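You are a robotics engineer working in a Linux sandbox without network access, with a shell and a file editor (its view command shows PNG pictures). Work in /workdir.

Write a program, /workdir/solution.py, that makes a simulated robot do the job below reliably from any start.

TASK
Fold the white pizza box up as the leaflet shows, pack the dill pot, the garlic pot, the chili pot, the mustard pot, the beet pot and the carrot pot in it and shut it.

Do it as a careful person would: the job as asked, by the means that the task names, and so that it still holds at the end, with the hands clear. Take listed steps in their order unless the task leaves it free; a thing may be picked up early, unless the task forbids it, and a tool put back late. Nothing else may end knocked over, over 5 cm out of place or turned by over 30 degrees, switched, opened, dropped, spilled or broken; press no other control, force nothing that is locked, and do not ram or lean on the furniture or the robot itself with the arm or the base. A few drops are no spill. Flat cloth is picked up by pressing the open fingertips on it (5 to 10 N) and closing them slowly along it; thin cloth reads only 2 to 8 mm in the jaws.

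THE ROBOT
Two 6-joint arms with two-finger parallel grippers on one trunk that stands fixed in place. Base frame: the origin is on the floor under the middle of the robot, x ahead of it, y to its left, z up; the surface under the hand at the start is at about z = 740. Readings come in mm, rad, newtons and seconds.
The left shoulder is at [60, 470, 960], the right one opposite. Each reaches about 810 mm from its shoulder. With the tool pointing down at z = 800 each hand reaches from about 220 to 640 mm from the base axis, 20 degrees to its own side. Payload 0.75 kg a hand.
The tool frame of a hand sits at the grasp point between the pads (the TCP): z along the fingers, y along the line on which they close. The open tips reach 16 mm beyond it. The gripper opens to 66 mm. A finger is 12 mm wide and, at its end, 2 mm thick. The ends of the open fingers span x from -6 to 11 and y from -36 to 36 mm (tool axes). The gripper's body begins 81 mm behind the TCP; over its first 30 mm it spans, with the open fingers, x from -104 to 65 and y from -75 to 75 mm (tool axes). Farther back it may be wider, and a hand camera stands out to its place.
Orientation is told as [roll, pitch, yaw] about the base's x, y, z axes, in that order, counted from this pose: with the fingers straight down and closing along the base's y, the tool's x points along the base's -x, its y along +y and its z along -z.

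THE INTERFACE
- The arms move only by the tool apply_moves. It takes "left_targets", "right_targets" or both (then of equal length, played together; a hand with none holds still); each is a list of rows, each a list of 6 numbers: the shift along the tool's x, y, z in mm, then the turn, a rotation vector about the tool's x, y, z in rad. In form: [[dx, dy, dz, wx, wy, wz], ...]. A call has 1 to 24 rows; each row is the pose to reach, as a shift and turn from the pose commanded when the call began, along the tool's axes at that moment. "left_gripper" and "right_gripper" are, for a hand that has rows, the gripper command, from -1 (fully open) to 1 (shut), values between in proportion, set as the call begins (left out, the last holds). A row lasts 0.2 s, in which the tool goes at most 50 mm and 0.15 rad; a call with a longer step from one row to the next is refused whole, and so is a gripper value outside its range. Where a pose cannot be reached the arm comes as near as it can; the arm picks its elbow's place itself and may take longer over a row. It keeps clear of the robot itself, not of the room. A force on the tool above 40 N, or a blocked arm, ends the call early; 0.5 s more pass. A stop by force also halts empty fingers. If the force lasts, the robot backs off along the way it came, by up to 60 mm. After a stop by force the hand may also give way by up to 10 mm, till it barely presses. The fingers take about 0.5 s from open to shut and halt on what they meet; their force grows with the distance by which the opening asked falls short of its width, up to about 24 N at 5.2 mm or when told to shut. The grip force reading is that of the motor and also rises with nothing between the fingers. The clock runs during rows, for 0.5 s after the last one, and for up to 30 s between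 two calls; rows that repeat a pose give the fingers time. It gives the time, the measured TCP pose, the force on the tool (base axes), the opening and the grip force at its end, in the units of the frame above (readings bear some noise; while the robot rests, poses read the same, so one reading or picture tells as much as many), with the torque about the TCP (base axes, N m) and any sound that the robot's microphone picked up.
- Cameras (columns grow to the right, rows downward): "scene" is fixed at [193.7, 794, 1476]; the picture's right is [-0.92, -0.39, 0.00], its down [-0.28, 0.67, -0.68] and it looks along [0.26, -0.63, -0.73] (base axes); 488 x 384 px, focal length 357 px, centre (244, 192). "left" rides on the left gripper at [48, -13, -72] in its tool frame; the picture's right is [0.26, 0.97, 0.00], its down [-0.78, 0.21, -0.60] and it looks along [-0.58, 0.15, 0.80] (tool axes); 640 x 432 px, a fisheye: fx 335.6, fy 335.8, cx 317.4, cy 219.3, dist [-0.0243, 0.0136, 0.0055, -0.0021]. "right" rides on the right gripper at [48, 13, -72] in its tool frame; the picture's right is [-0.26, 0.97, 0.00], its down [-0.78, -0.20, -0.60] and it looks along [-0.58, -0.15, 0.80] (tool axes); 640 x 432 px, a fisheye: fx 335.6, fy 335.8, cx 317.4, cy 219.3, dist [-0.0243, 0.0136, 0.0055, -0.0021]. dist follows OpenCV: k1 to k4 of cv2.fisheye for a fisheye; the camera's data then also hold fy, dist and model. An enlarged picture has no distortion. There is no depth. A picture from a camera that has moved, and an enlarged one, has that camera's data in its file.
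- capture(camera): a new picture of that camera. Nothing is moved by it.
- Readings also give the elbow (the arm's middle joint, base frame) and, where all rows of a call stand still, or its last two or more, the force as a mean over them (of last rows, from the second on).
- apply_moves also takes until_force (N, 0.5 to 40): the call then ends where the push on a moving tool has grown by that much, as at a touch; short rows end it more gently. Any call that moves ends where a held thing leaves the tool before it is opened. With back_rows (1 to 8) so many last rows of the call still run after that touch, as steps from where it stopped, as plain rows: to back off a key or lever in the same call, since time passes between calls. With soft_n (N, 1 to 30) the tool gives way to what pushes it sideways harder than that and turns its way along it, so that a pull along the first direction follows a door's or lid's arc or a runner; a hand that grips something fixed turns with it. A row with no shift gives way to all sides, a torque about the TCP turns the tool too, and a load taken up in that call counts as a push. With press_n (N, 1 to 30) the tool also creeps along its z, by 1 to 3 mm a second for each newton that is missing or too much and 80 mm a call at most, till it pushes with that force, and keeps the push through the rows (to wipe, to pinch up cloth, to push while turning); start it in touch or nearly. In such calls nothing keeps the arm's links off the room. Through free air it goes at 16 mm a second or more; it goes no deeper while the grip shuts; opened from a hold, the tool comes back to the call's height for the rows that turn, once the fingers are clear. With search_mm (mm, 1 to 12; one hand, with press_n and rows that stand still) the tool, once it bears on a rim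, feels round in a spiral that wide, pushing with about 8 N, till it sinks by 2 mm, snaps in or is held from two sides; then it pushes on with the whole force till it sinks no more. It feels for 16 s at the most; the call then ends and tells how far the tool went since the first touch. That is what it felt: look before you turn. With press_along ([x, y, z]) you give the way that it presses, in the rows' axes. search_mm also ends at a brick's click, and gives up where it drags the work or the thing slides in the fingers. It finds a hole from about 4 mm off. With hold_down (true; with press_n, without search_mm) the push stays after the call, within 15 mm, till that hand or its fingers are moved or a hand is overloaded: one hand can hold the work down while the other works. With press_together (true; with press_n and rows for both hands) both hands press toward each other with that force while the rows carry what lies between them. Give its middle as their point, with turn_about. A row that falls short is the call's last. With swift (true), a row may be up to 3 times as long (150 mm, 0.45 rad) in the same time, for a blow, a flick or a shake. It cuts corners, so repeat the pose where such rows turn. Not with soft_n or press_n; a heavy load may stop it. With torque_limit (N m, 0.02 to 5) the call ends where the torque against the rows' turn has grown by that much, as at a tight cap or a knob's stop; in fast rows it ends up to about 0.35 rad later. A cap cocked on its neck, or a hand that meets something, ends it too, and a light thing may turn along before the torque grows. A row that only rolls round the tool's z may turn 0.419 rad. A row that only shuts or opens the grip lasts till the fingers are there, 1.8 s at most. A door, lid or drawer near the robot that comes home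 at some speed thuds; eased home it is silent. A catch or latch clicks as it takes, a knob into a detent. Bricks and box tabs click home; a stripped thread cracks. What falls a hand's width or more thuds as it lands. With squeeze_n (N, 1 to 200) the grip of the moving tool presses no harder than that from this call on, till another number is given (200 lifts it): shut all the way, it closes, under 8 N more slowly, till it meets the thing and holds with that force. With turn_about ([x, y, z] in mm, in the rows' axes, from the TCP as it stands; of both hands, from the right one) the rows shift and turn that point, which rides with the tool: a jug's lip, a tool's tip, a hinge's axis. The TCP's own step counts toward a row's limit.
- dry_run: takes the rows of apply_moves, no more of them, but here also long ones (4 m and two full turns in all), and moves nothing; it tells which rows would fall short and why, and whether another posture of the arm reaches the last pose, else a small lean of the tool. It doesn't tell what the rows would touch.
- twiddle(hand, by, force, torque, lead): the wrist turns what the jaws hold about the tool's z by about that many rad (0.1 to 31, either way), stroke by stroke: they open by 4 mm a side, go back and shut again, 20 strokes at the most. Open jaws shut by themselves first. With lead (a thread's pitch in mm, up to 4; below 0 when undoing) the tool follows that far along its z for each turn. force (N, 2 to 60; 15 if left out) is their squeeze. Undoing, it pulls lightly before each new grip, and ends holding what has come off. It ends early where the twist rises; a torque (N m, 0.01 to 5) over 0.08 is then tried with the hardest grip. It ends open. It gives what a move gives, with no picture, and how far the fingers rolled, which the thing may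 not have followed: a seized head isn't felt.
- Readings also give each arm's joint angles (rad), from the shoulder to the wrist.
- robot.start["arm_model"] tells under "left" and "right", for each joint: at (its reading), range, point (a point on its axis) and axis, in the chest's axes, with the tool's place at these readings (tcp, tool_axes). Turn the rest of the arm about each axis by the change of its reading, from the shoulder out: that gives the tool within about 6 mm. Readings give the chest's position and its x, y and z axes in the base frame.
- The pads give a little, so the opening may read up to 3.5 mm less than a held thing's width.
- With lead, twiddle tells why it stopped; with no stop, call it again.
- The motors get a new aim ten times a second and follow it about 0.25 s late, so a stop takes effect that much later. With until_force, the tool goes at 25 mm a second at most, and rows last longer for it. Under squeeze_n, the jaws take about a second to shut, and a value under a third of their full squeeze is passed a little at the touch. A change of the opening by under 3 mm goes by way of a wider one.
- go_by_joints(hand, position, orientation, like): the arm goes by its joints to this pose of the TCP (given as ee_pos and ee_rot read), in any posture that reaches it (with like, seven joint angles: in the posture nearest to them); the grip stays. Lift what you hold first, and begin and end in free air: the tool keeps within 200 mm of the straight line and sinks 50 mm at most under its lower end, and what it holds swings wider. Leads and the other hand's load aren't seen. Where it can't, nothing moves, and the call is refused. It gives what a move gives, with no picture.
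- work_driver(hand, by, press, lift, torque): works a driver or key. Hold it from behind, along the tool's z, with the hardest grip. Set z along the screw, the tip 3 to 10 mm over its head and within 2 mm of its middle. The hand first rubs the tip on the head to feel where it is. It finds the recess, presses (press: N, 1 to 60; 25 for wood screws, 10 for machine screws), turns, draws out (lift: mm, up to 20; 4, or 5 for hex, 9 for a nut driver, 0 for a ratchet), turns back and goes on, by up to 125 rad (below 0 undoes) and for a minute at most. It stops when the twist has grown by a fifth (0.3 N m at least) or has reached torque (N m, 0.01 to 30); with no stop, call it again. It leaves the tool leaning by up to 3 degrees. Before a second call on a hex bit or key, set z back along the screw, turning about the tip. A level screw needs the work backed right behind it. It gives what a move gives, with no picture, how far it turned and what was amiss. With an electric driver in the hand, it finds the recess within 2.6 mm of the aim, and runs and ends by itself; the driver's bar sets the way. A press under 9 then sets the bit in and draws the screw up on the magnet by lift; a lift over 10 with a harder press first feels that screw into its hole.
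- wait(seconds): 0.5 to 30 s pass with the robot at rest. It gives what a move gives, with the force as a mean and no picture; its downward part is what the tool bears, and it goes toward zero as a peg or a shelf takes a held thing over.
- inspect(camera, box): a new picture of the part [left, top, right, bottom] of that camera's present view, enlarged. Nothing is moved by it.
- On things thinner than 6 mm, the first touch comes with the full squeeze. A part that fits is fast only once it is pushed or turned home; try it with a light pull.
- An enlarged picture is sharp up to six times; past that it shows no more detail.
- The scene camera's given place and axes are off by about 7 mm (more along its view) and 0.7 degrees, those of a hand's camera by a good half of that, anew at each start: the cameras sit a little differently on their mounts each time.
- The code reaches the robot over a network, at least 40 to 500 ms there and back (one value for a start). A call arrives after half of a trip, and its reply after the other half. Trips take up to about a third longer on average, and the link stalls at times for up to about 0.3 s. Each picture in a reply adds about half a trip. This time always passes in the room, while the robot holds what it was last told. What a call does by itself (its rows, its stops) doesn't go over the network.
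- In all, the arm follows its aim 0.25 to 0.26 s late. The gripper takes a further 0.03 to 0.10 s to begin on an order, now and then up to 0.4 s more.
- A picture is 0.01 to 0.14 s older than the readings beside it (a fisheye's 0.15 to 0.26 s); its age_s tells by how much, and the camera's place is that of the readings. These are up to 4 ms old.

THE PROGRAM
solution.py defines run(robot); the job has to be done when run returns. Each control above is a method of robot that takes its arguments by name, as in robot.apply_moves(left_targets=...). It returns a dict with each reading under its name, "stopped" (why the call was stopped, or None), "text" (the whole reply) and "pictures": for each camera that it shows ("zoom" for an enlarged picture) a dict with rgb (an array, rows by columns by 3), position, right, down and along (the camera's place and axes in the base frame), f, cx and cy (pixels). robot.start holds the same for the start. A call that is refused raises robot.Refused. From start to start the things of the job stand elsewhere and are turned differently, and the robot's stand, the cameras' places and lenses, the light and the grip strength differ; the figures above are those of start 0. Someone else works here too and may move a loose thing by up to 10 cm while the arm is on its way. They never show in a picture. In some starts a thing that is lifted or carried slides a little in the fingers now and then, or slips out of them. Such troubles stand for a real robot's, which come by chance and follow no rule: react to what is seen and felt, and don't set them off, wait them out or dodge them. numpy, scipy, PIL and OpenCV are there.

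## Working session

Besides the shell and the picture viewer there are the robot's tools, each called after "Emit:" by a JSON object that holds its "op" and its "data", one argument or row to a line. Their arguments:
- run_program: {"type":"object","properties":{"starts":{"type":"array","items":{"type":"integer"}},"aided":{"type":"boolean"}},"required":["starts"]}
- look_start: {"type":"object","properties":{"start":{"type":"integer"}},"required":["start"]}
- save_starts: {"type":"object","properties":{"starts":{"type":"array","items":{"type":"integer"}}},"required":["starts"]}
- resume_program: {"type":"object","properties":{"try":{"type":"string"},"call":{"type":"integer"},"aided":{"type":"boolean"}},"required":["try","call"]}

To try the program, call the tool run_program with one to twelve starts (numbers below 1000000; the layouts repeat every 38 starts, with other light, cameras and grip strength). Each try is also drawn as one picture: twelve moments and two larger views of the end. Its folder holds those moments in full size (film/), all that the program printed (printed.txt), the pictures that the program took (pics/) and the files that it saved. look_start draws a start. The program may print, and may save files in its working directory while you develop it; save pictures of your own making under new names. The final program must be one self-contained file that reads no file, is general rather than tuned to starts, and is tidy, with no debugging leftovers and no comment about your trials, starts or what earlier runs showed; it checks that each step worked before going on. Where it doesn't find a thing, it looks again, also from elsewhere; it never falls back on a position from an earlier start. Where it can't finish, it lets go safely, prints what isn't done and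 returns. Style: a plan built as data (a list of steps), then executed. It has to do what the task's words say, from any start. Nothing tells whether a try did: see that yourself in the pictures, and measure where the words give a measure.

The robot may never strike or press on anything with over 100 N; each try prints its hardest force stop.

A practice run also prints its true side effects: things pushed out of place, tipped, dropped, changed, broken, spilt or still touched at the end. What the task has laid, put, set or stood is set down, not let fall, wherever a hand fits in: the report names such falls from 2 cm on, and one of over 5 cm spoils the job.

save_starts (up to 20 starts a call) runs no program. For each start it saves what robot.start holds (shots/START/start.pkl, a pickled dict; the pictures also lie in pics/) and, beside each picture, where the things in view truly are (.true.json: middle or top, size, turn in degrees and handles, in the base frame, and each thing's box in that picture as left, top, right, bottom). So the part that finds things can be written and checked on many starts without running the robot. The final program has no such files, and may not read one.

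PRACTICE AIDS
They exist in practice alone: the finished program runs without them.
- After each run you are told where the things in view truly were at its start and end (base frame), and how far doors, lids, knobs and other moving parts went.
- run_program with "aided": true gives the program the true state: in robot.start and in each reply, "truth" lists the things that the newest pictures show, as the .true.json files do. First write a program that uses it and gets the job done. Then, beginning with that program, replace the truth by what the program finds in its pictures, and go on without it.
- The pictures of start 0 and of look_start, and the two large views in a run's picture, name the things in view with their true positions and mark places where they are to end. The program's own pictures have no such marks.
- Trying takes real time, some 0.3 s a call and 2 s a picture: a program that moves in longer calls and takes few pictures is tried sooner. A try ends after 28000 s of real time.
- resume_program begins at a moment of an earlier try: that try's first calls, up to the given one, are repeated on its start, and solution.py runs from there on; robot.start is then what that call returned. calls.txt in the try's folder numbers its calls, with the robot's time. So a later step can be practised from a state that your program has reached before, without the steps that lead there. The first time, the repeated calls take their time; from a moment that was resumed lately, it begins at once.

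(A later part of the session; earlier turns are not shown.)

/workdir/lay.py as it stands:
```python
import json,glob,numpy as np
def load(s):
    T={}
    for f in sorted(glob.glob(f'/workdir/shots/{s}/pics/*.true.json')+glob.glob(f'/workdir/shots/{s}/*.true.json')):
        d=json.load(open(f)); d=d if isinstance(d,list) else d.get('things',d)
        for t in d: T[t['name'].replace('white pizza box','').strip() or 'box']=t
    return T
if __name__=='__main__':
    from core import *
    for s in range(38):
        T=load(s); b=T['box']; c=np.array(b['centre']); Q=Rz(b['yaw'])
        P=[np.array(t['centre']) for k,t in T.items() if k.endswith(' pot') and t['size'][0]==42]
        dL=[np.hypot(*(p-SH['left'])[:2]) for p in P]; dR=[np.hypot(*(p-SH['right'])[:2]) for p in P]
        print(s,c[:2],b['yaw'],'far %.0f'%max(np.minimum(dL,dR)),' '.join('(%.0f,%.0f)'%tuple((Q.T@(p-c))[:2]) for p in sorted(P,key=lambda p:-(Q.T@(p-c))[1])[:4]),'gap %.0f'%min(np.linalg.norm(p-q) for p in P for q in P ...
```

View /workdir/v/a.png

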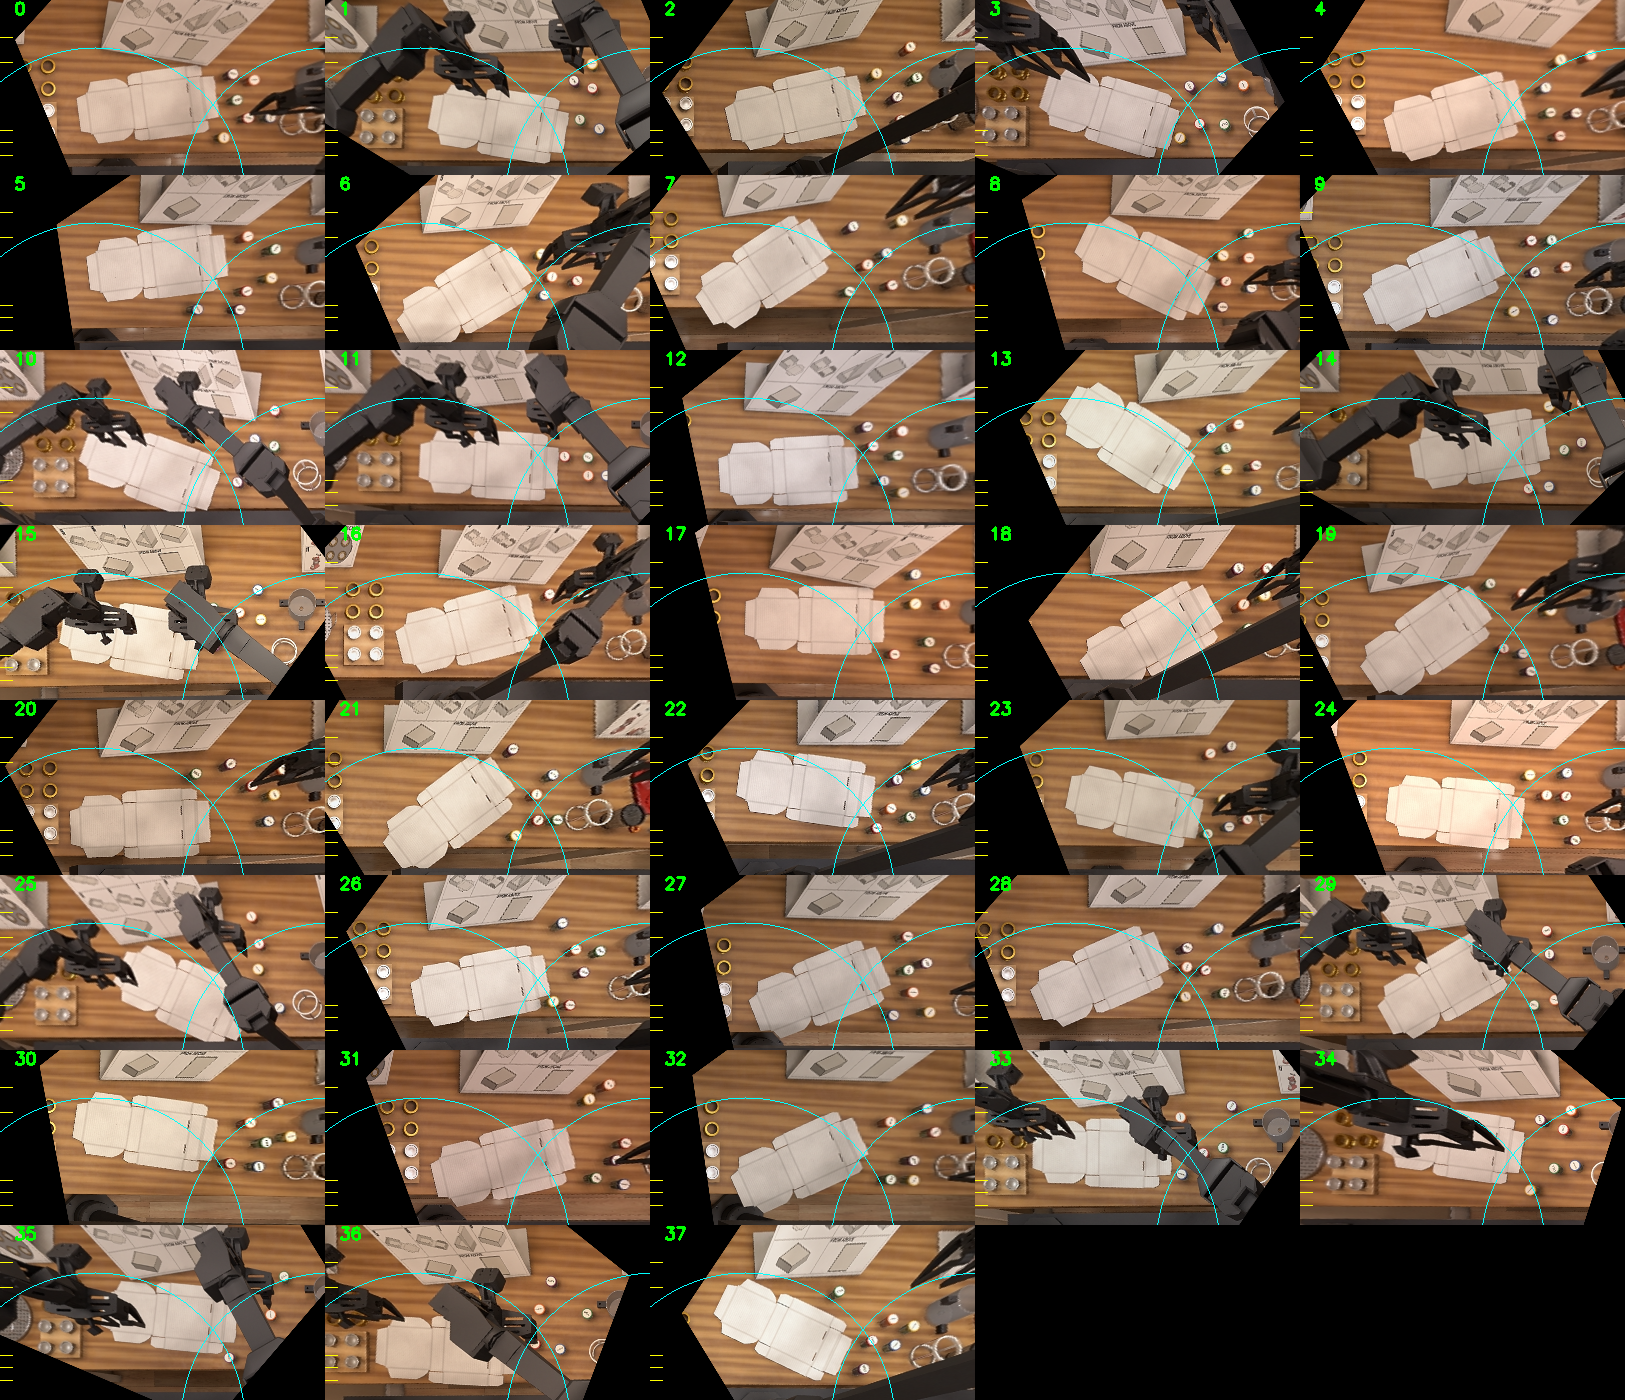

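```bash
cd /workdir && awk '/site right lid wing/{p=1} p{print}' runs/051_start53/log.txt | head -34 | cut -c1-120; grep -A3 -B3 "845 off" runs/051_start53/log.txt | tail -3; for s in 15 53 3 33 24 23; do echo; echo -n "$s: "; awk '/^site/{n=$2" "$3" "$4; if(n!=l && n!~/left side left/ || NR<8){printf " [%s]",n; l=n}} /released:|start:/{split($0,a,"|"); printf " %s%s",($2=="start:"?"S":""),a[2]}' runs/051_start$s/log.txt | tr -s ' ' | sed 's/\[[a-z]* [a-z]* ear\]//g' | cut -c1-400; done
```

```text
site right lid wing left 1 10 1.17
871 plant: A -9 -4 2 B 49 -3 1 ph -2 w 58/0 F 1 -0 2 | 0 | 0 0 0 
874 squeeze: A -11 -4 2 B 33 -4 -0 ph -3 w 44/14 F 7 0 16 | 1 | -6 -0 0 
879 lean: A -32 -5 2 B -5 -4 27 ph 43 w 37/14 F 10 1 27 | 47 | -30 -1 3 
886 released: A -11 -30 59 B 56 -29 59 ph 0 w 66/0 F -3 0 1 | 24 | -16 -26 3 
893 plant: A -11 1 3 B 43 0 1 ph -2 w 54/1 F -1 0 4 | 24 | 0 0 0 
896 squeeze: A -8 3 2 B 26 3 1 ph -2 w 34/11 F 7 -1 18 | 29 | -6 1 1 
901 lean: A -34 4 4 B -14 5 24 ph 44 w 29/13 F 8 0 27 | 80 | -31 5 3 
907 released: A 33 -25 93 B 99 -24 100 ph 6 w 66/0 F -3 0 0 | 41 | -13 3 1 
914 plant: A 5 -2 20 B 50 -1 22 ph 3 w 45/0 F -0 -0 -0 | 41 | 0 0 0 
917 start: A -1 0 15 B 30 0 17 ph 3 w 31/0 F 4 -1 -2 | 41 | 0 0 0 
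923 clamp: A 2 1 23 B 11 2 25 ph 12 w 10/25 F 3 -1 6 | 50 | -17 2 3 
927 lean: A -15 5 1 B -15 5 2 ph 41 w 0/25 F -6 2 28 | 3 | -34 3 7 3
931 open: A -16 1 2 B 34 1 5 ph 3 w 50/3 F -8 1 16 | 0 | -38 0 7 
939 plant: A -40 2 2 B 26 2 3 ph 1 w 66/0 F 1 -1 19 | 16 | -14 3 2 
942 leant: A -41 2 4 B 3 3 26 ph 28 w 49/0 F 2 -1 9 | 27 | -28 4 5 
946 over: A -38 3 3 B -17 3 14 ph 28 w 24/0 F 2 1 23 | 27 | -27 4 4 
954 opened: A -39 0 3 B 27 -0 11 ph 8 w 66/0 F -5 2 16 | 15 | -28 2 4 
955 left: A -36 1 84 B 29 1 94 ph 9 w 66/0 F 1 -0 -2 | 15 | -28 2 4 
site left side left -1 0 1.26
964 plant: A -3 5 3 B 17 5 3 ph 2 w 20/0 F -0 2 14 | 90 | 0 0 0 
966 shifted: A 2 37 80 B 21 38 81 ph 3 w 20/0 F 1 0 -1 | 90 | 5 12 1 
site left lid wing left -1 -25 -2.11
969 high: A -18 -3 65 B 39 -4 61 ph -4 w 58/0 F -1 1 1 | 1 | 0 -0 0 
site left side left -1 0 3.03
856 plant: A -0 -1 2 B 20 -1 3 ph 3 w 20/0 F -0 -1 7 | 90 | 0 0 0 
858 shifted: A 88 -7 82 B 108 -7 83 ph 3 w 20/0 F 0 0 -2 | 90 | 43 0 0 

15:  [left side left] 24 41 S 49 [right side left] 9 30     [wall top left] -0 24 1 24 [front wall left] 24 6 75 77 79 76 73 [right side left] [front wall left] [right side left] [front wall left]

53:  [left side left] 7 29 [right side left] 0 7 29     [wall top left] 0 8 -1 27 [front wall left] 22 7 78 77 80 77 72 [right side left] [front wall left] [right lid wing] 24 41 S 41 [left lid wing]

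3:  [left side left] 8 28 [right side left] 6 28     [wall top left] 0 -0 0 0 0 -0 0 6 -0 28 [front wall left] 23 1 86 80 82 78 72 [right side left] [front wall left] [right lid wing] 7 30 [left lid wing] 10 30 [lid flap left] 25 [back wall left]

33:  [left side left] 8 27 [right side left] 9 24 32     [wall top left] 1 -0 1 5 -1 28 [front wall left] 23 7 81 78 80 75 72 [right side left] [front wall left] [right lid wing] 23 36 [left lid wing] 5 11 29 [lid flap left] 25 [back wall left]

24:  [left side left] 11 32 [right side left] 11 26   [right side left] [right lid wing] 9 28 [left lid wing] 13 29 [lid flap left] 25 [back wall left]

23:  [left side left] 8 29 [right side left] 8 23 43 S 51   [right side left] [right lid wing] 24 38 [left lid wing] 12 27 44 S 54 [lid flap left] 25 [back wall left]
```

```bash
cd /workdir && wc -l core.py ops.py solution.py lay.py && cat core.py
```

```text
  279 core.py
  360 ops.py
   27 solution.py
   14 lay.py
  680 total
import numpy as np, cv2, pickle
from scipy import ndimage as ndi
from scipy.optimize import least_squares
from scipy.spatial.transform import Rotation as Rot
np.set_printoptions(precision=1,suppress=True,linewidth=200)
A=lambda *v:np.array(v,float)
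R0=np.diag([-1.,1,-1])
def rv(v): return cv2.Rodrigues(np.asarray(v,float))[0]
def lv(R): return Rot.from_matrix(R).as_rotvec()
def Rz(d): return rv([0,0,np.radians(d)])
def Ry(d): return rv([0,np.radians(d),0])
def Rx(d): return rv([np.radians(d),0,0])
def rpy2R(r): return Rot.from_euler('xyz',r).as_matrix()@R0
def R2rpy(R): return Rot.from_matrix(R@R0).as_euler('xyz')
def tool(az,tilt,spin=0): return Rz(az)@Ry(-tilt)@R0@Rz(spin)
L1,L2,L3,OFF=305.94,300.0,199.7,0.1974
SH={'left':np.array([60.,470,960]),'right':np.array([60.,-470,960])}
QLO=np.array([-3.05,-1.815,0.035,-3.05,-1.83,-3.05]); QHI=np.array([3.05,1.2217,3.106,3.05,2.199,3.05])
def fk(h,q,links=False):
    s=-1 if h=='left' else 1
    A=rv([0,0,s*q[0]]); B=A@rv([0,q[1],0]); e=SH[h]+B@[L1*np.sin(OFF),0,L1*np.cos(OFF)]
    C=B@rv([0,q[2],0]); w=e+C[:,2]*L2
    D=C@rv([0,0,s*q[3]]); E=D@rv([0,q[4],0]); F=E@rv([0,0,s*q[5]])
    p=w+F[:,2]*L3
    if links: return p,F,[SH[h],SH[h],e,w,w,w],[s*A[:,2],A[:,1],B[:,1],s*C[:,2],D[:,1],s*E[:,2]]
    return p,F
def ik(h,p,R):
    """joint angles and the least margin (rad) to a limit; margin<0 if out of reach"""
    s=-1 if h=='left' else 1
    w=p-R[:,2]*L3-SH[h]; az=np.arctan2(w[1],w[0]); r=np.hypot(w[0],w[1]); d=np.hypot(r,w[2])
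    if d>L1+L2-1: return None,-(d-L1-L2+1)/100-.01
    up=np.arctan2(r,w[2]); a=np.arccos((L1*L1+d*d-L2*L2)/(2*L1*d)); b=np.arccos((L2*L2+d*d-L1*L1)/(2*L2*d))
    q1=up-a-OFF; q2=up+b-q1
    M=(rv([0,0,az])@rv([0,q1+q2,0])).T@R
    q4=np.arccos(np.clip(M[2,2],-1,1)); q3=np.arctan2(M[1,2],M[0,2]); q5=np.arctan2(M[2,1],-M[2,0])
    q=np.array([s*az,q1,q2,s*q3,q4,s*q5])
    return q,min(np.min(q-QLO),np.min(QHI-q),q4-.15)
KQ=A(65,250,200,90,120,10)
def give(h,q,F,at):
    p,R,P,Ax=fk(h,q,True); p=p+R@at
    return np.array([ax@np.cross((p-pp)/1000,F) for pp,ax in zip(P,Ax)])/KQ
def joints(r,h): return np.delete(np.array(r[h+'_joint angles']),2)
EDGES=[((0,-191.55),(30,-191.55)),((34,-194.5),(61.5,-194.5)),((65.5,-191.5),(80.7,-191.5)),((80.7,-191.5),(83.6,-147)),((89,-147.3),(122.5,-147.3)),((122.5,-147),(132.5,-127)),((132.45,-127),(132.45,-88.2)),((134.35,-88.2),(134.35,88.2)),((132.45,88.2),(132.45,122)),((133.45,122.5),(123.2,142.8)),((122.5,144.4),(92,144.45)),((121.8,188),(121.8,290)),((122.3,291.1),(83.8,306.2)),((78.2,310.4),(66.6,349.3)),((65.5,353.3),(0,353.3))]
class Pic:
    def __init__(s,d):
        s.rgb=d['rgb']; s.d=d; s.p=np.array(d['position'],float)
        U,_,V=np.linalg.svd(np.c_[d['right'],d['down'],d['along']]); s.R=U@V
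        s.f=np.array([d['f'],d.get('fy',d['f'])]); s.c=np.array([d['cx'],d['cy']])-.5
        s.k=d['dist'] if d.get('model')=='fisheye' else None
        im=s.rgb.astype('f4'); s.blue=cv2.GaussianBlur(im[...,2],(0,0),.7)
        g=cv2.GaussianBlur(im,(0,0),1); mx=g.max(2); ratio=g[...,2]/(g[...,0]+1)
        s.white=np.percentile(g[...,2][(ratio>.6)&(mx>90)],80) if ((ratio>.6)&(mx>90)).sum()>200 else 180.
        s.card=(ratio>.62)&(g[...,2]>.5*s.white)
        dark=cv2.morphologyEx((mx<.42*s.white).astype('u1'),cv2.MORPH_OPEN,np.ones((7,7)))
        s.dark=cv2.dilate(dark,np.ones((7,7)))>0
    def uv(s,X):
        if s.k is None: return s.c+s.f*X[...,:2]/np.maximum(X[...,2:],1)
        r=np.hypot(X[...,0],X[...,1])+1e-9; t=np.arctan2(r,X[...,2]); t2=t*t; k=s.k
        return s.c+s.f*X[...,:2]*(t*(1+t2*(k[0]+t2*(k[1]+t2*(k[2]+t2*k[3]))))/r)[...,None]
    def proj(s,P,p=None,R=None): return s.uv((np.asarray(P,float)-(s.p if p is None else p))@(s.R if R is None else R))
    def ray(s,uv):
        m=(np.asarray(uv,float)-s.c)/s.f
        if s.k is None: X=np.concatenate([m,np.ones(m.shape[:-1]+(1,))],-1); return X/np.linalg.norm(X,axis=-1,keepdims=True)
        td=np.linalg.norm(m,axis=-1)+1e-9; t=td.copy(); k=s.k
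        for _ in range(8): t2=t*t; t=td/(1+t2*(k[0]+t2*(k[1]+t2*(k[2]+t2*k[3]))))
        return np.concatenate([m*(np.sin(t)/td)[...,None],np.cos(t)[...,None]],-1)
def samp(img,uv,fill=0):
    uv=np.asarray(uv,'f4'); sh=uv.shape[:-1]; uv=uv.reshape(sh[0],-1,2)
    return cv2.remap(img.astype('f4'),uv[...,0],uv[...,1],cv2.INTER_LINEAR,borderValue=fill).reshape(sh+img.shape[2:])
def model_pts(edges=EDGES,step=4,z=3):
    P=[];N=[];I=[]
    for i,(a,b) in enumerate(edges):
        a=np.array(a,float);b=np.array(b,float);L=np.linalg.norm(b-a);t=(b-a)/L;n=np.array([t[1],-t[0]])
        for u in np.linspace(2.5,L-2.5,max(2,int(L/step))):
            for m in(1,-1):
                q=a+t*u;P.append([m*q[0],q[1],z]);N.append([m*n[0],n[1],0]);I.append(i)
    return np.array(P),np.array(N),np.array(I)
def find_edges(pic,uv,nv,rad):
    o=np.arange(-rad-2,rad+2.1,.5); S=uv[:,None]+nv[:,None]*o[:,None]
    b=samp(pic.blue,S); bad=samp(pic.dark,S,1)>.3
    g=(b[:,:-4]-b[:,4:])/pic.white; oo=o[2:-2]; g[bad[:,2:-2]|bad[:,:-4]|bad[:,4:]]=0
    pk=(g[:,1:-1]>=g[:,:-2])&(g[:,1:-1]>g[:,2:])&(g[:,1:-1]>.13)&(g[:,:-2]>0)&(g[:,2:]>0)
    sc=np.where(pk,np.minimum(g[:,1:-1],.3)/(1+(oo[1:-1]/rad)**2),0); j=sc.argmax(1)+1; i=np.arange(len(uv))
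    a,c,d=g[i,j-1],g[i,j],g[i,j+1]
    off=oo[j]+.25*(a-d)/np.minimum(a-2*c+d,-1e-6)
    return off,sc.max(1)>0,~bad[:,len(o)//2]
def fit_cam(pic,p,R,P,N,rads=(30,20,12,6,3,3),sp=12,sr=.1):
    """camera pose (p,R) in the frame of the model points"""
    p0,Ra=p.copy(),R.copy(); piv=R[:,2]*90
    for rad in rads:
        uv=pic.proj(P,p,R); T=np.cross(N,[0,0,1.]); tv=pic.proj(P+T,p,R)-uv; nv=np.c_[tv[:,1],-tv[:,0]]; nv/=np.linalg.norm(nv,axis=1)[:,None]+1e-9
        nv*=np.sign(((pic.proj(P+N,p,R)-uv)*nv).sum(1))[:,None]
        off,ok,vis=find_edges(pic,uv,nv,rad)
        tgt=uv[ok]+nv[ok]*off[ok,None]
        for it in range(4):
            def res(x): return ((pic.proj(P[ok],p+x[:3],rv(x[3:])@R)-tgt)*nv[ok]).sum(1)
            r=res(np.zeros(6)); E=np.diag([.1]*3+[.001]*3); J=np.array([(res(e)-r)/e.max() for e in E]).T
            sg=max(.5,rad/6); w=1/(1+(r/sg)**2)/sg**2/4
            W=np.diag([1/sp**2]*3+[1/sr**2]*3); d=np.r_[p-p0,lv(R@Ra.T)]
            H=J.T@(J*w[:,None])+W
            x=-np.linalg.solve(H,J.T@(w*r)+W@d); p=p+x[:3]; R=rv(x[3:])@R
    return p,R,dict(r=r,ok=ok,vis=vis,tgt=tgt,good=(abs(r)<1).sum(),nvis=vis.sum(),H=H,nv=nv)
MOUNT={'left':(np.array([48.4,-12.9,-72.2]),np.array([[.2565,.9665,0],[-.7758,.2059,-.5965],[-.5765,.153,.8026]]).T)}
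MOUNT['right']=(MOUNT['left'][0]*[1,-1,1],np.diag([1,-1,1.])@MOUNT['left'][1]@np.diag([-1,1,1.]))
TIPS=[np.array([[-48.1,-7.1],[1.7,-15.6],[-1.7,15.6],[-20.7,52.9]]),np.array([[44.7,11.1],[6.3,-13.0],[-6.3,13.0],[1.0,52.4]])]
TIP0=[np.array([213.,141]),np.array([419.5,191])]
def find_tips(pic,hand,shape=TIPS,at=TIP0,full=False):
    g=np.log(cv2.GaussianBlur(pic.rgb.astype('f4').max(2),(0,0),.7)+20); out=[]; R=[]
    lin=cv2.GaussianBlur(pic.rgb.astype('f4').max(2),(0,0),.7)
    mir=lambda u:u if hand=='left' else np.stack([2*pic.c[0]-u[...,0],u[...,1]],-1)
    for poly,c,sg in zip(shape,at,(1,-1)):
        P=[];N=[]
        for a,b in zip(poly,poly[1:]):
            t=(b-a)/np.linalg.norm(b-a)
            for u in np.linspace(.12,.88,12): P.append(a+(b-a)*u); N.append(sg*np.array([t[1],-t[0]]))
        P=np.array(P);N=np.array(N)
        G=np.stack(np.meshgrid(np.arange(-28,29.),np.arange(-28,29.)),-1).reshape(-1,1,2)+c
        sc=np.minimum(samp(g,mir(G+P+2*N))-samp(g,mir(G+P-2*N)),.7).mean(1); c=G[sc.argmax(),0]
        for it in range(3):
            o=np.arange(-5,5.1,.5); b=samp(lin,mir((c+P)[:,None]+N[:,None]*o[:,None])); d=np.maximum(b[:,2:]-b[:,:-2],0)**2
            off=(d*o[1:-1]).sum(1)/(d.sum(1)+1e-6); w=np.minimum(d.max(1)/300,1)/(1+(off/(2 if it==0 else .8))**2)
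            x=np.linalg.solve(N.T@(N*w[:,None])+1e-3*np.eye(2),N.T@(w*off)); c=c+x
        out.append(mir(c)); R.append((off-N@x,sc.max()))
    return (np.array(out),R) if full else np.array(out)
TIP=A(4.3,0,16.3)
MP,MN,MI=model_pts()
class Arm:
    def __init__(s,bot,h):
        s.b=bot; s.h=h; s.dq=np.zeros(6); s.mount=MOUNT[h]; s.cmd=s.read()
        s.up=np.radians([.12,.6,.55,.1,.35,.15]); s.dn=np.radians([.12,1.15,.5,.25,.45,.15]); s.dir=np.zeros(6); s.dz=0
    def read(s): return np.array(s.b.last[s.h+'_ee_pos']),rpy2R(s.b.last[s.h+'_ee_rot'])
    def q(s):
        j=joints(s.b.last,s.h); q,_=ik(s.h,*s.read())
        return j if q is None or abs(q-j).max()>.02 else (q+j)/2
    def pose(s): return fk(s.h,s.q()+s.dq)
    def opening(s): return s.b.last[s.h+'_opening']
    def force(s): return np.array(s.b.last[s.h+'_contact_force'])
    def solve(s,p,R):
        q,m=ik(s.h,p,R)
        if q is None: raise RuntimeError(f'{s.h} unreachable {p} {m}')
        q=q-s.dq
        if (q>QHI-.005).any() or (q<QLO).any(): raise RuntimeError(f'{s.h} limit {p} {np.degrees(q)}')
        return q
    def rows(s,way,step,ang,push=None,joint=False,stiff=False,load=None):
        p,R=s.aim if stiff else s.pose(); q=s.solve(p,R) if stiff else s.q(); qs=[]; s.aim=way[-1]
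        for pp,RR in way:
            pp=np.array(pp,float); w=lv(R.T@RR)
            if joint:
                q0=s.solve(p,R); q1=s.solve(pp,RR); k=max(1,int(np.ceil(abs(q1-q0)@[600,600,450,0,200,0]/step)),int(np.ceil(abs(q1-q0).max()/ang)))
                qs+=[q0+(q1-q0)*i/k for i in range(1,k+1)]
            else:
                k=max(1,int(np.ceil(max(np.linalg.norm(pp-p)/step,np.linalg.norm(w)/ang))))
                qs+=[s.solve(p+(pp-p)*i/k,R@rv(w*i/k)) for i in range(1,k+1)]
            p,R=pp,RR
        out=[]
        for g in qs:
            d=g-q; mv=(abs(d)>(.002 if stiff else .0007))&(stiff is not True); s.dir=np.where(mv,np.sign(d),s.dir); q=np.where(mv,g,q)
            c=g+np.where(s.dir>0,s.up,np.where(s.dir<0,-s.dn,0))
            if load is not None: c=c+give(s.h,g,*load)
            c=np.clip(c,QLO+.002,QHI-.002); c[2]=max(c[2],.21)
            P,Q=fk(s.h,c); out.append((P if push is None else P+push,Q))
        s.goal=qs[-1]; s.moved=qs[-1]-(qs[-3] if len(qs)>2 else s.q())
        fine=[]; p,R=s.cmd
        for P,Q in out:
            w=lv(R.T@Q); k=int(np.ceil(max(np.linalg.norm(P-p)/48,np.linalg.norm(w)/.145,1e-6)))
            fine+=[(p+(P-p)*i/k,R@rv(w*i/k)) for i in range(1,k+1)]; p,R=P,Q
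        return fine
    def learn(s):
        qc,_=ik(s.h,*s.cmd)
        if qc is None: return
        e=qc-s.q(); ok=abs(s.moved)>.01
        s.up=np.where(ok&(s.moved>0),s.up+.4*(np.clip(e,-.01,.035)-s.up),s.up); s.dn=np.where(ok&(s.moved<0),s.dn+.4*(np.clip(-e,-.01,.035)-s.dn),s.dn)
    def go(s,way,grip=None,step=35,ang=.13,push=None,joint=False,free=False,stiff=False,load=None,**kw):
        r=s.b.send({s.h:s.rows(way,step,ang,push,joint,stiff,load)},{s.h:grip},**kw)
        if free and not r['stopped']: s.learn()
        return r
    def to(s,p,R,tol=.7,n=4,via=[],**kw):
        s.go(list(via)+[(p,R)],free=True,**kw); return s.settle(p,R,tol,n)
    def settle(s,p,R,tol=.7,n=4):
        g=s.solve(p,R)
        for i in range(n):
            P,Q=s.pose()
            if np.linalg.norm(P-p)<tol and np.linalg.norm(lv(Q@R.T))<.008: return True
            e=g-s.q(); qc,_=ik(s.h,*s.cmd); big=abs(e)>A(.0008,.0008,.001,.003,.002,.004)
            rev=big&(np.sign(e)!=s.dir)
            c=np.where(rev,g+np.where(e>0,s.up,-s.dn)*.85,np.where(big,qc+e,qc)); s.dir=np.where(big,np.sign(e),s.dir)
            P,Q=fk(s.h,np.clip(c,QLO,QHI))
            if np.linalg.norm(P-s.cmd[0])>45 or np.linalg.norm(lv(Q@s.cmd[1].T))>.14: return False
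            s.b.send({s.h:[(P,Q)]},{})
        return False
    def grip(s,g,n=3,**kw): return s.b.send({s.h:[s.cmd]*n},{s.h:g},**kw)
    def tip(s,side=0):
        p,R=s.pose(); return p+R@(TIP+[0,side*s.opening()/2,0])
    def look(s):
        pic=Pic(s.b.cap(s.h)); pic.q=s.camq(pic); pic.p,pic.R=s.cam(pic.q); return pic
    def camq(s,pic):
        mp,mR=MOUNT[s.h]; R=pic.R@mR.T; return ik(s.h,pic.p-R@mp,R)[0]
    def cam(s,q,dq=None,mount=None):
        p,R=fk(s.h,q+(s.dq if dq is None else dq)); mp,mR=mount or s.mount; return p+R@mp,R@mR
    def calibrate(s,views,c,yaw,fixed=False):
        tips=np.median([find_tips(v[0],s.h) for v in views],0); mp,mR=MOUNT[s.h]; pic0=views[0][0]
        sg=1 if s.h=='left' else -1; T=np.array([TIP+[0,-sg*32.9,0],TIP+[0,sg*32.9,0]])
        def parts(x): return np.radians(x[:6]),(mp+x[6:9],rv(np.radians(x[9:12]))@mR),c+x[12:15],yaw+x[15]
        sig=A(1.5,1,1,1.5,2,3,3,3,3,.4,.4,.4,*([.3,.3,.3,.1] if fixed else [20,20,1.5,3]))
        def f(x):
            dq,m,cc,y=parts(x); Q=Rz(y); out=[x/sig,(pic0.proj(T,*m)-tips).ravel()/.7]
            for pic,P,tgt,nv in views:
                p,R=s.cam(pic.q,dq,m); r=((pic.proj(P,Q.T@(p-cc),Q.T@R)-tgt)*nv).sum(1)
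                out.append(r/np.sqrt(np.sqrt(1+(r/.7)**2))/1.2)
            return np.concatenate(out)
        o=least_squares(f,np.zeros(16)); s.dq,s.mount,c,yaw=parts(o.x)
        print('cal',s.h,np.round(o.x,2).tolist(),'tips',o.fun[16:20]*.7,'px %.2f'%(np.median(abs(o.fun[20:]))*1.2))
        return c,yaw
class Bot:
    def __init__(s,robot):
        s.r=robot; s.last=robot.start; s.n=0; s.T={}; s.x={}; s.c=s.yaw=s.sc=None; s.upd(robot.start)
        s.L=Arm(s,'left'); s.R=Arm(s,'right'); s.arm={'left':s.L,'right':s.R}
    def upd(s,r):
        for t in r.get('truth') or []: s.T[t['name'].replace('white pizza box','').strip() or 'box']=t
    def send(s,P,G,**kw):
        n=max(len(v) for v in P.values())
        for a in range(0,n,24):
            k=dict(kw); part={h:[v[min(i,len(v)-1)] for i in range(a,min(n,a+24))] for h,v in P.items()}
            for h,v in part.items():
                p0,Ra=s.arm[h].cmd
                k[h+'_targets']=[np.r_[Ra.T@(p-p0),lv(Ra.T@R)].tolist() for p,R in v]
                if G.get(h) is not None: k[h+'_gripper']=float(G[h])
            s.last=r=s.r.apply_moves(**k); s.n+=1; s.upd(r)
            for h in P: s.arm[h].cmd=part[h][-1]
            L=[l for l in r['text'].split('\n') if not l.startswith(('left_','right_','chest','clock','left joints','right joints','stops so'))]
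            if L: print('   TXT',s.n,' | '.join(L).replace('the commanded pose is now the measured one','').replace('(the readings are from after the stop)','').replace('approached as far as the arm can','')[:110])
            if r['stopped'] or 'out of reach' in r['text']:
                for h in P: s.arm[h].cmd=s.arm[h].read(); s.arm[h].dir=np.zeros(6)
                break
        s.keep()
        return s.last
    def keep(s):
        with open('st.pkl','ab') as f: pickle.dump((s.n,s.state()),f)
    def resume(s,run,n):
        with open(f'/workdir/runs/{run}/st.pkl','rb') as f:
            while True:
                try: k,d=pickle.load(f)
                except EOFError: break
                if k<=n: best=d
        s.n=n; s.c,s.yaw,s.sc=best['c'],best['yaw'],best['sc']; s.x=best.get('x',{})
        for h in best['arms']: s.arm[h].__dict__.update(best['arms'][h])
    def mark(s,t): s.keep(); print('== MARK',t,s.n)
    def wait(s,t): s.last=s.r.wait(seconds=t); s.n+=1; s.upd(s.last)
    def cap(s,c):
        r=s.r.capture(camera=c); s.n+=1; s.upd(r); return r['pictures'][c]
    def zoom(s,c,box):
        r=s.r.inspect(camera=c,box=[int(b) for b in box]); s.n+=1; s.upd(r); return r['pictures']['zoom']
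    def zoom_at(s,p,half):
        c=s.sc; d=np.array(p)-c['position']; z=d@c['along']
        u=c['cx']+c['f']*(d@c['right'])/z; v=c['cy']+c['f']*(d@c['down'])/z; k=half*c['f']/z
        return s.zoom('scene',[max(0,u-k*1.27),max(0,v-k),min(488,u+k*1.27),min(384,v+k)])
    def ang(s):
        b=s.T['box']; ab=lambda k:''.join(w[0] for w in k.split())
        return f"box {b['centre']} {b['yaw']} {b['tilt']} "+' '.join(f"{ab(k)}={t['now']:.0f}" for k,t in s.T.items() if 'now' in t and abs(t['now'])>0.9)
    def W(s,*v): return s.c+Rz(s.yaw)@A(*v)
    def inv(s,p): return Rz(-s.yaw)@(p-s.c)
    def survey(s):
        a=s.L; views=[]; sh=SH['left']
        for tgt,spin,tilt,hgt in (((0,40),0,15,230),((0,150),80,20,170),((0,-30),150,10,150),((0,60),-70,25,150),((0,-20),-140,5,190)):
            t=s.W(*tgt,0); az=np.degrees(np.arctan2(*(t-sh)[1::-1]))
            R=Rz(az+spin)@Ry(tilt)@R0; look=R@MOUNT['left'][1][:,2]
            for shift in range(0,200,20):
                p=t-look*hgt/-look[2]-R@MOUNT['left'][0]+(sh-t)*[1,1,0]/np.linalg.norm((sh-t)[:2])*shift
                p[0]=np.clip(p[0],260,s.c[0]+40)
                if ik('left',p,R)[1]>.1: break
            a.go([(p,R)],joint=True,free=True); a.grip(-1,2); pic=a.look(); Q=Rz(s.yaw)
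            pp,RR,i=fit_cam(pic,Q.T@(pic.p-s.c),Q.T@pic.R,MP,MN)
            if i['good']>.7*i['nvis']: views.append((pic,MP[i['ok']],i['tgt'],i['nv'][i['ok']]))
        s.c,s.yaw=a.calibrate(views,s.c,s.yaw); print('box',s.c,s.yaw,len(views))
    def state(s): return dict(c=s.c,yaw=s.yaw,sc=s.sc,x=s.x,arms={h:{k:v for k,v in a.__dict__.items() if k!='b'} for h,a in s.arm.items()})
    def save(s,name): pickle.dump((s.n,s.state()),open(name+'.pkl','wb')); print('saved',name,'at call',s.n)
    def load(s,path):
        s.n,d=pickle.load(open(path,'rb')); s.c,s.yaw,s.sc=d['c'],d['yaw'],d['sc']
        for h in d['arms']: s.arm[h].__dict__.update(d['arms'][h])
```

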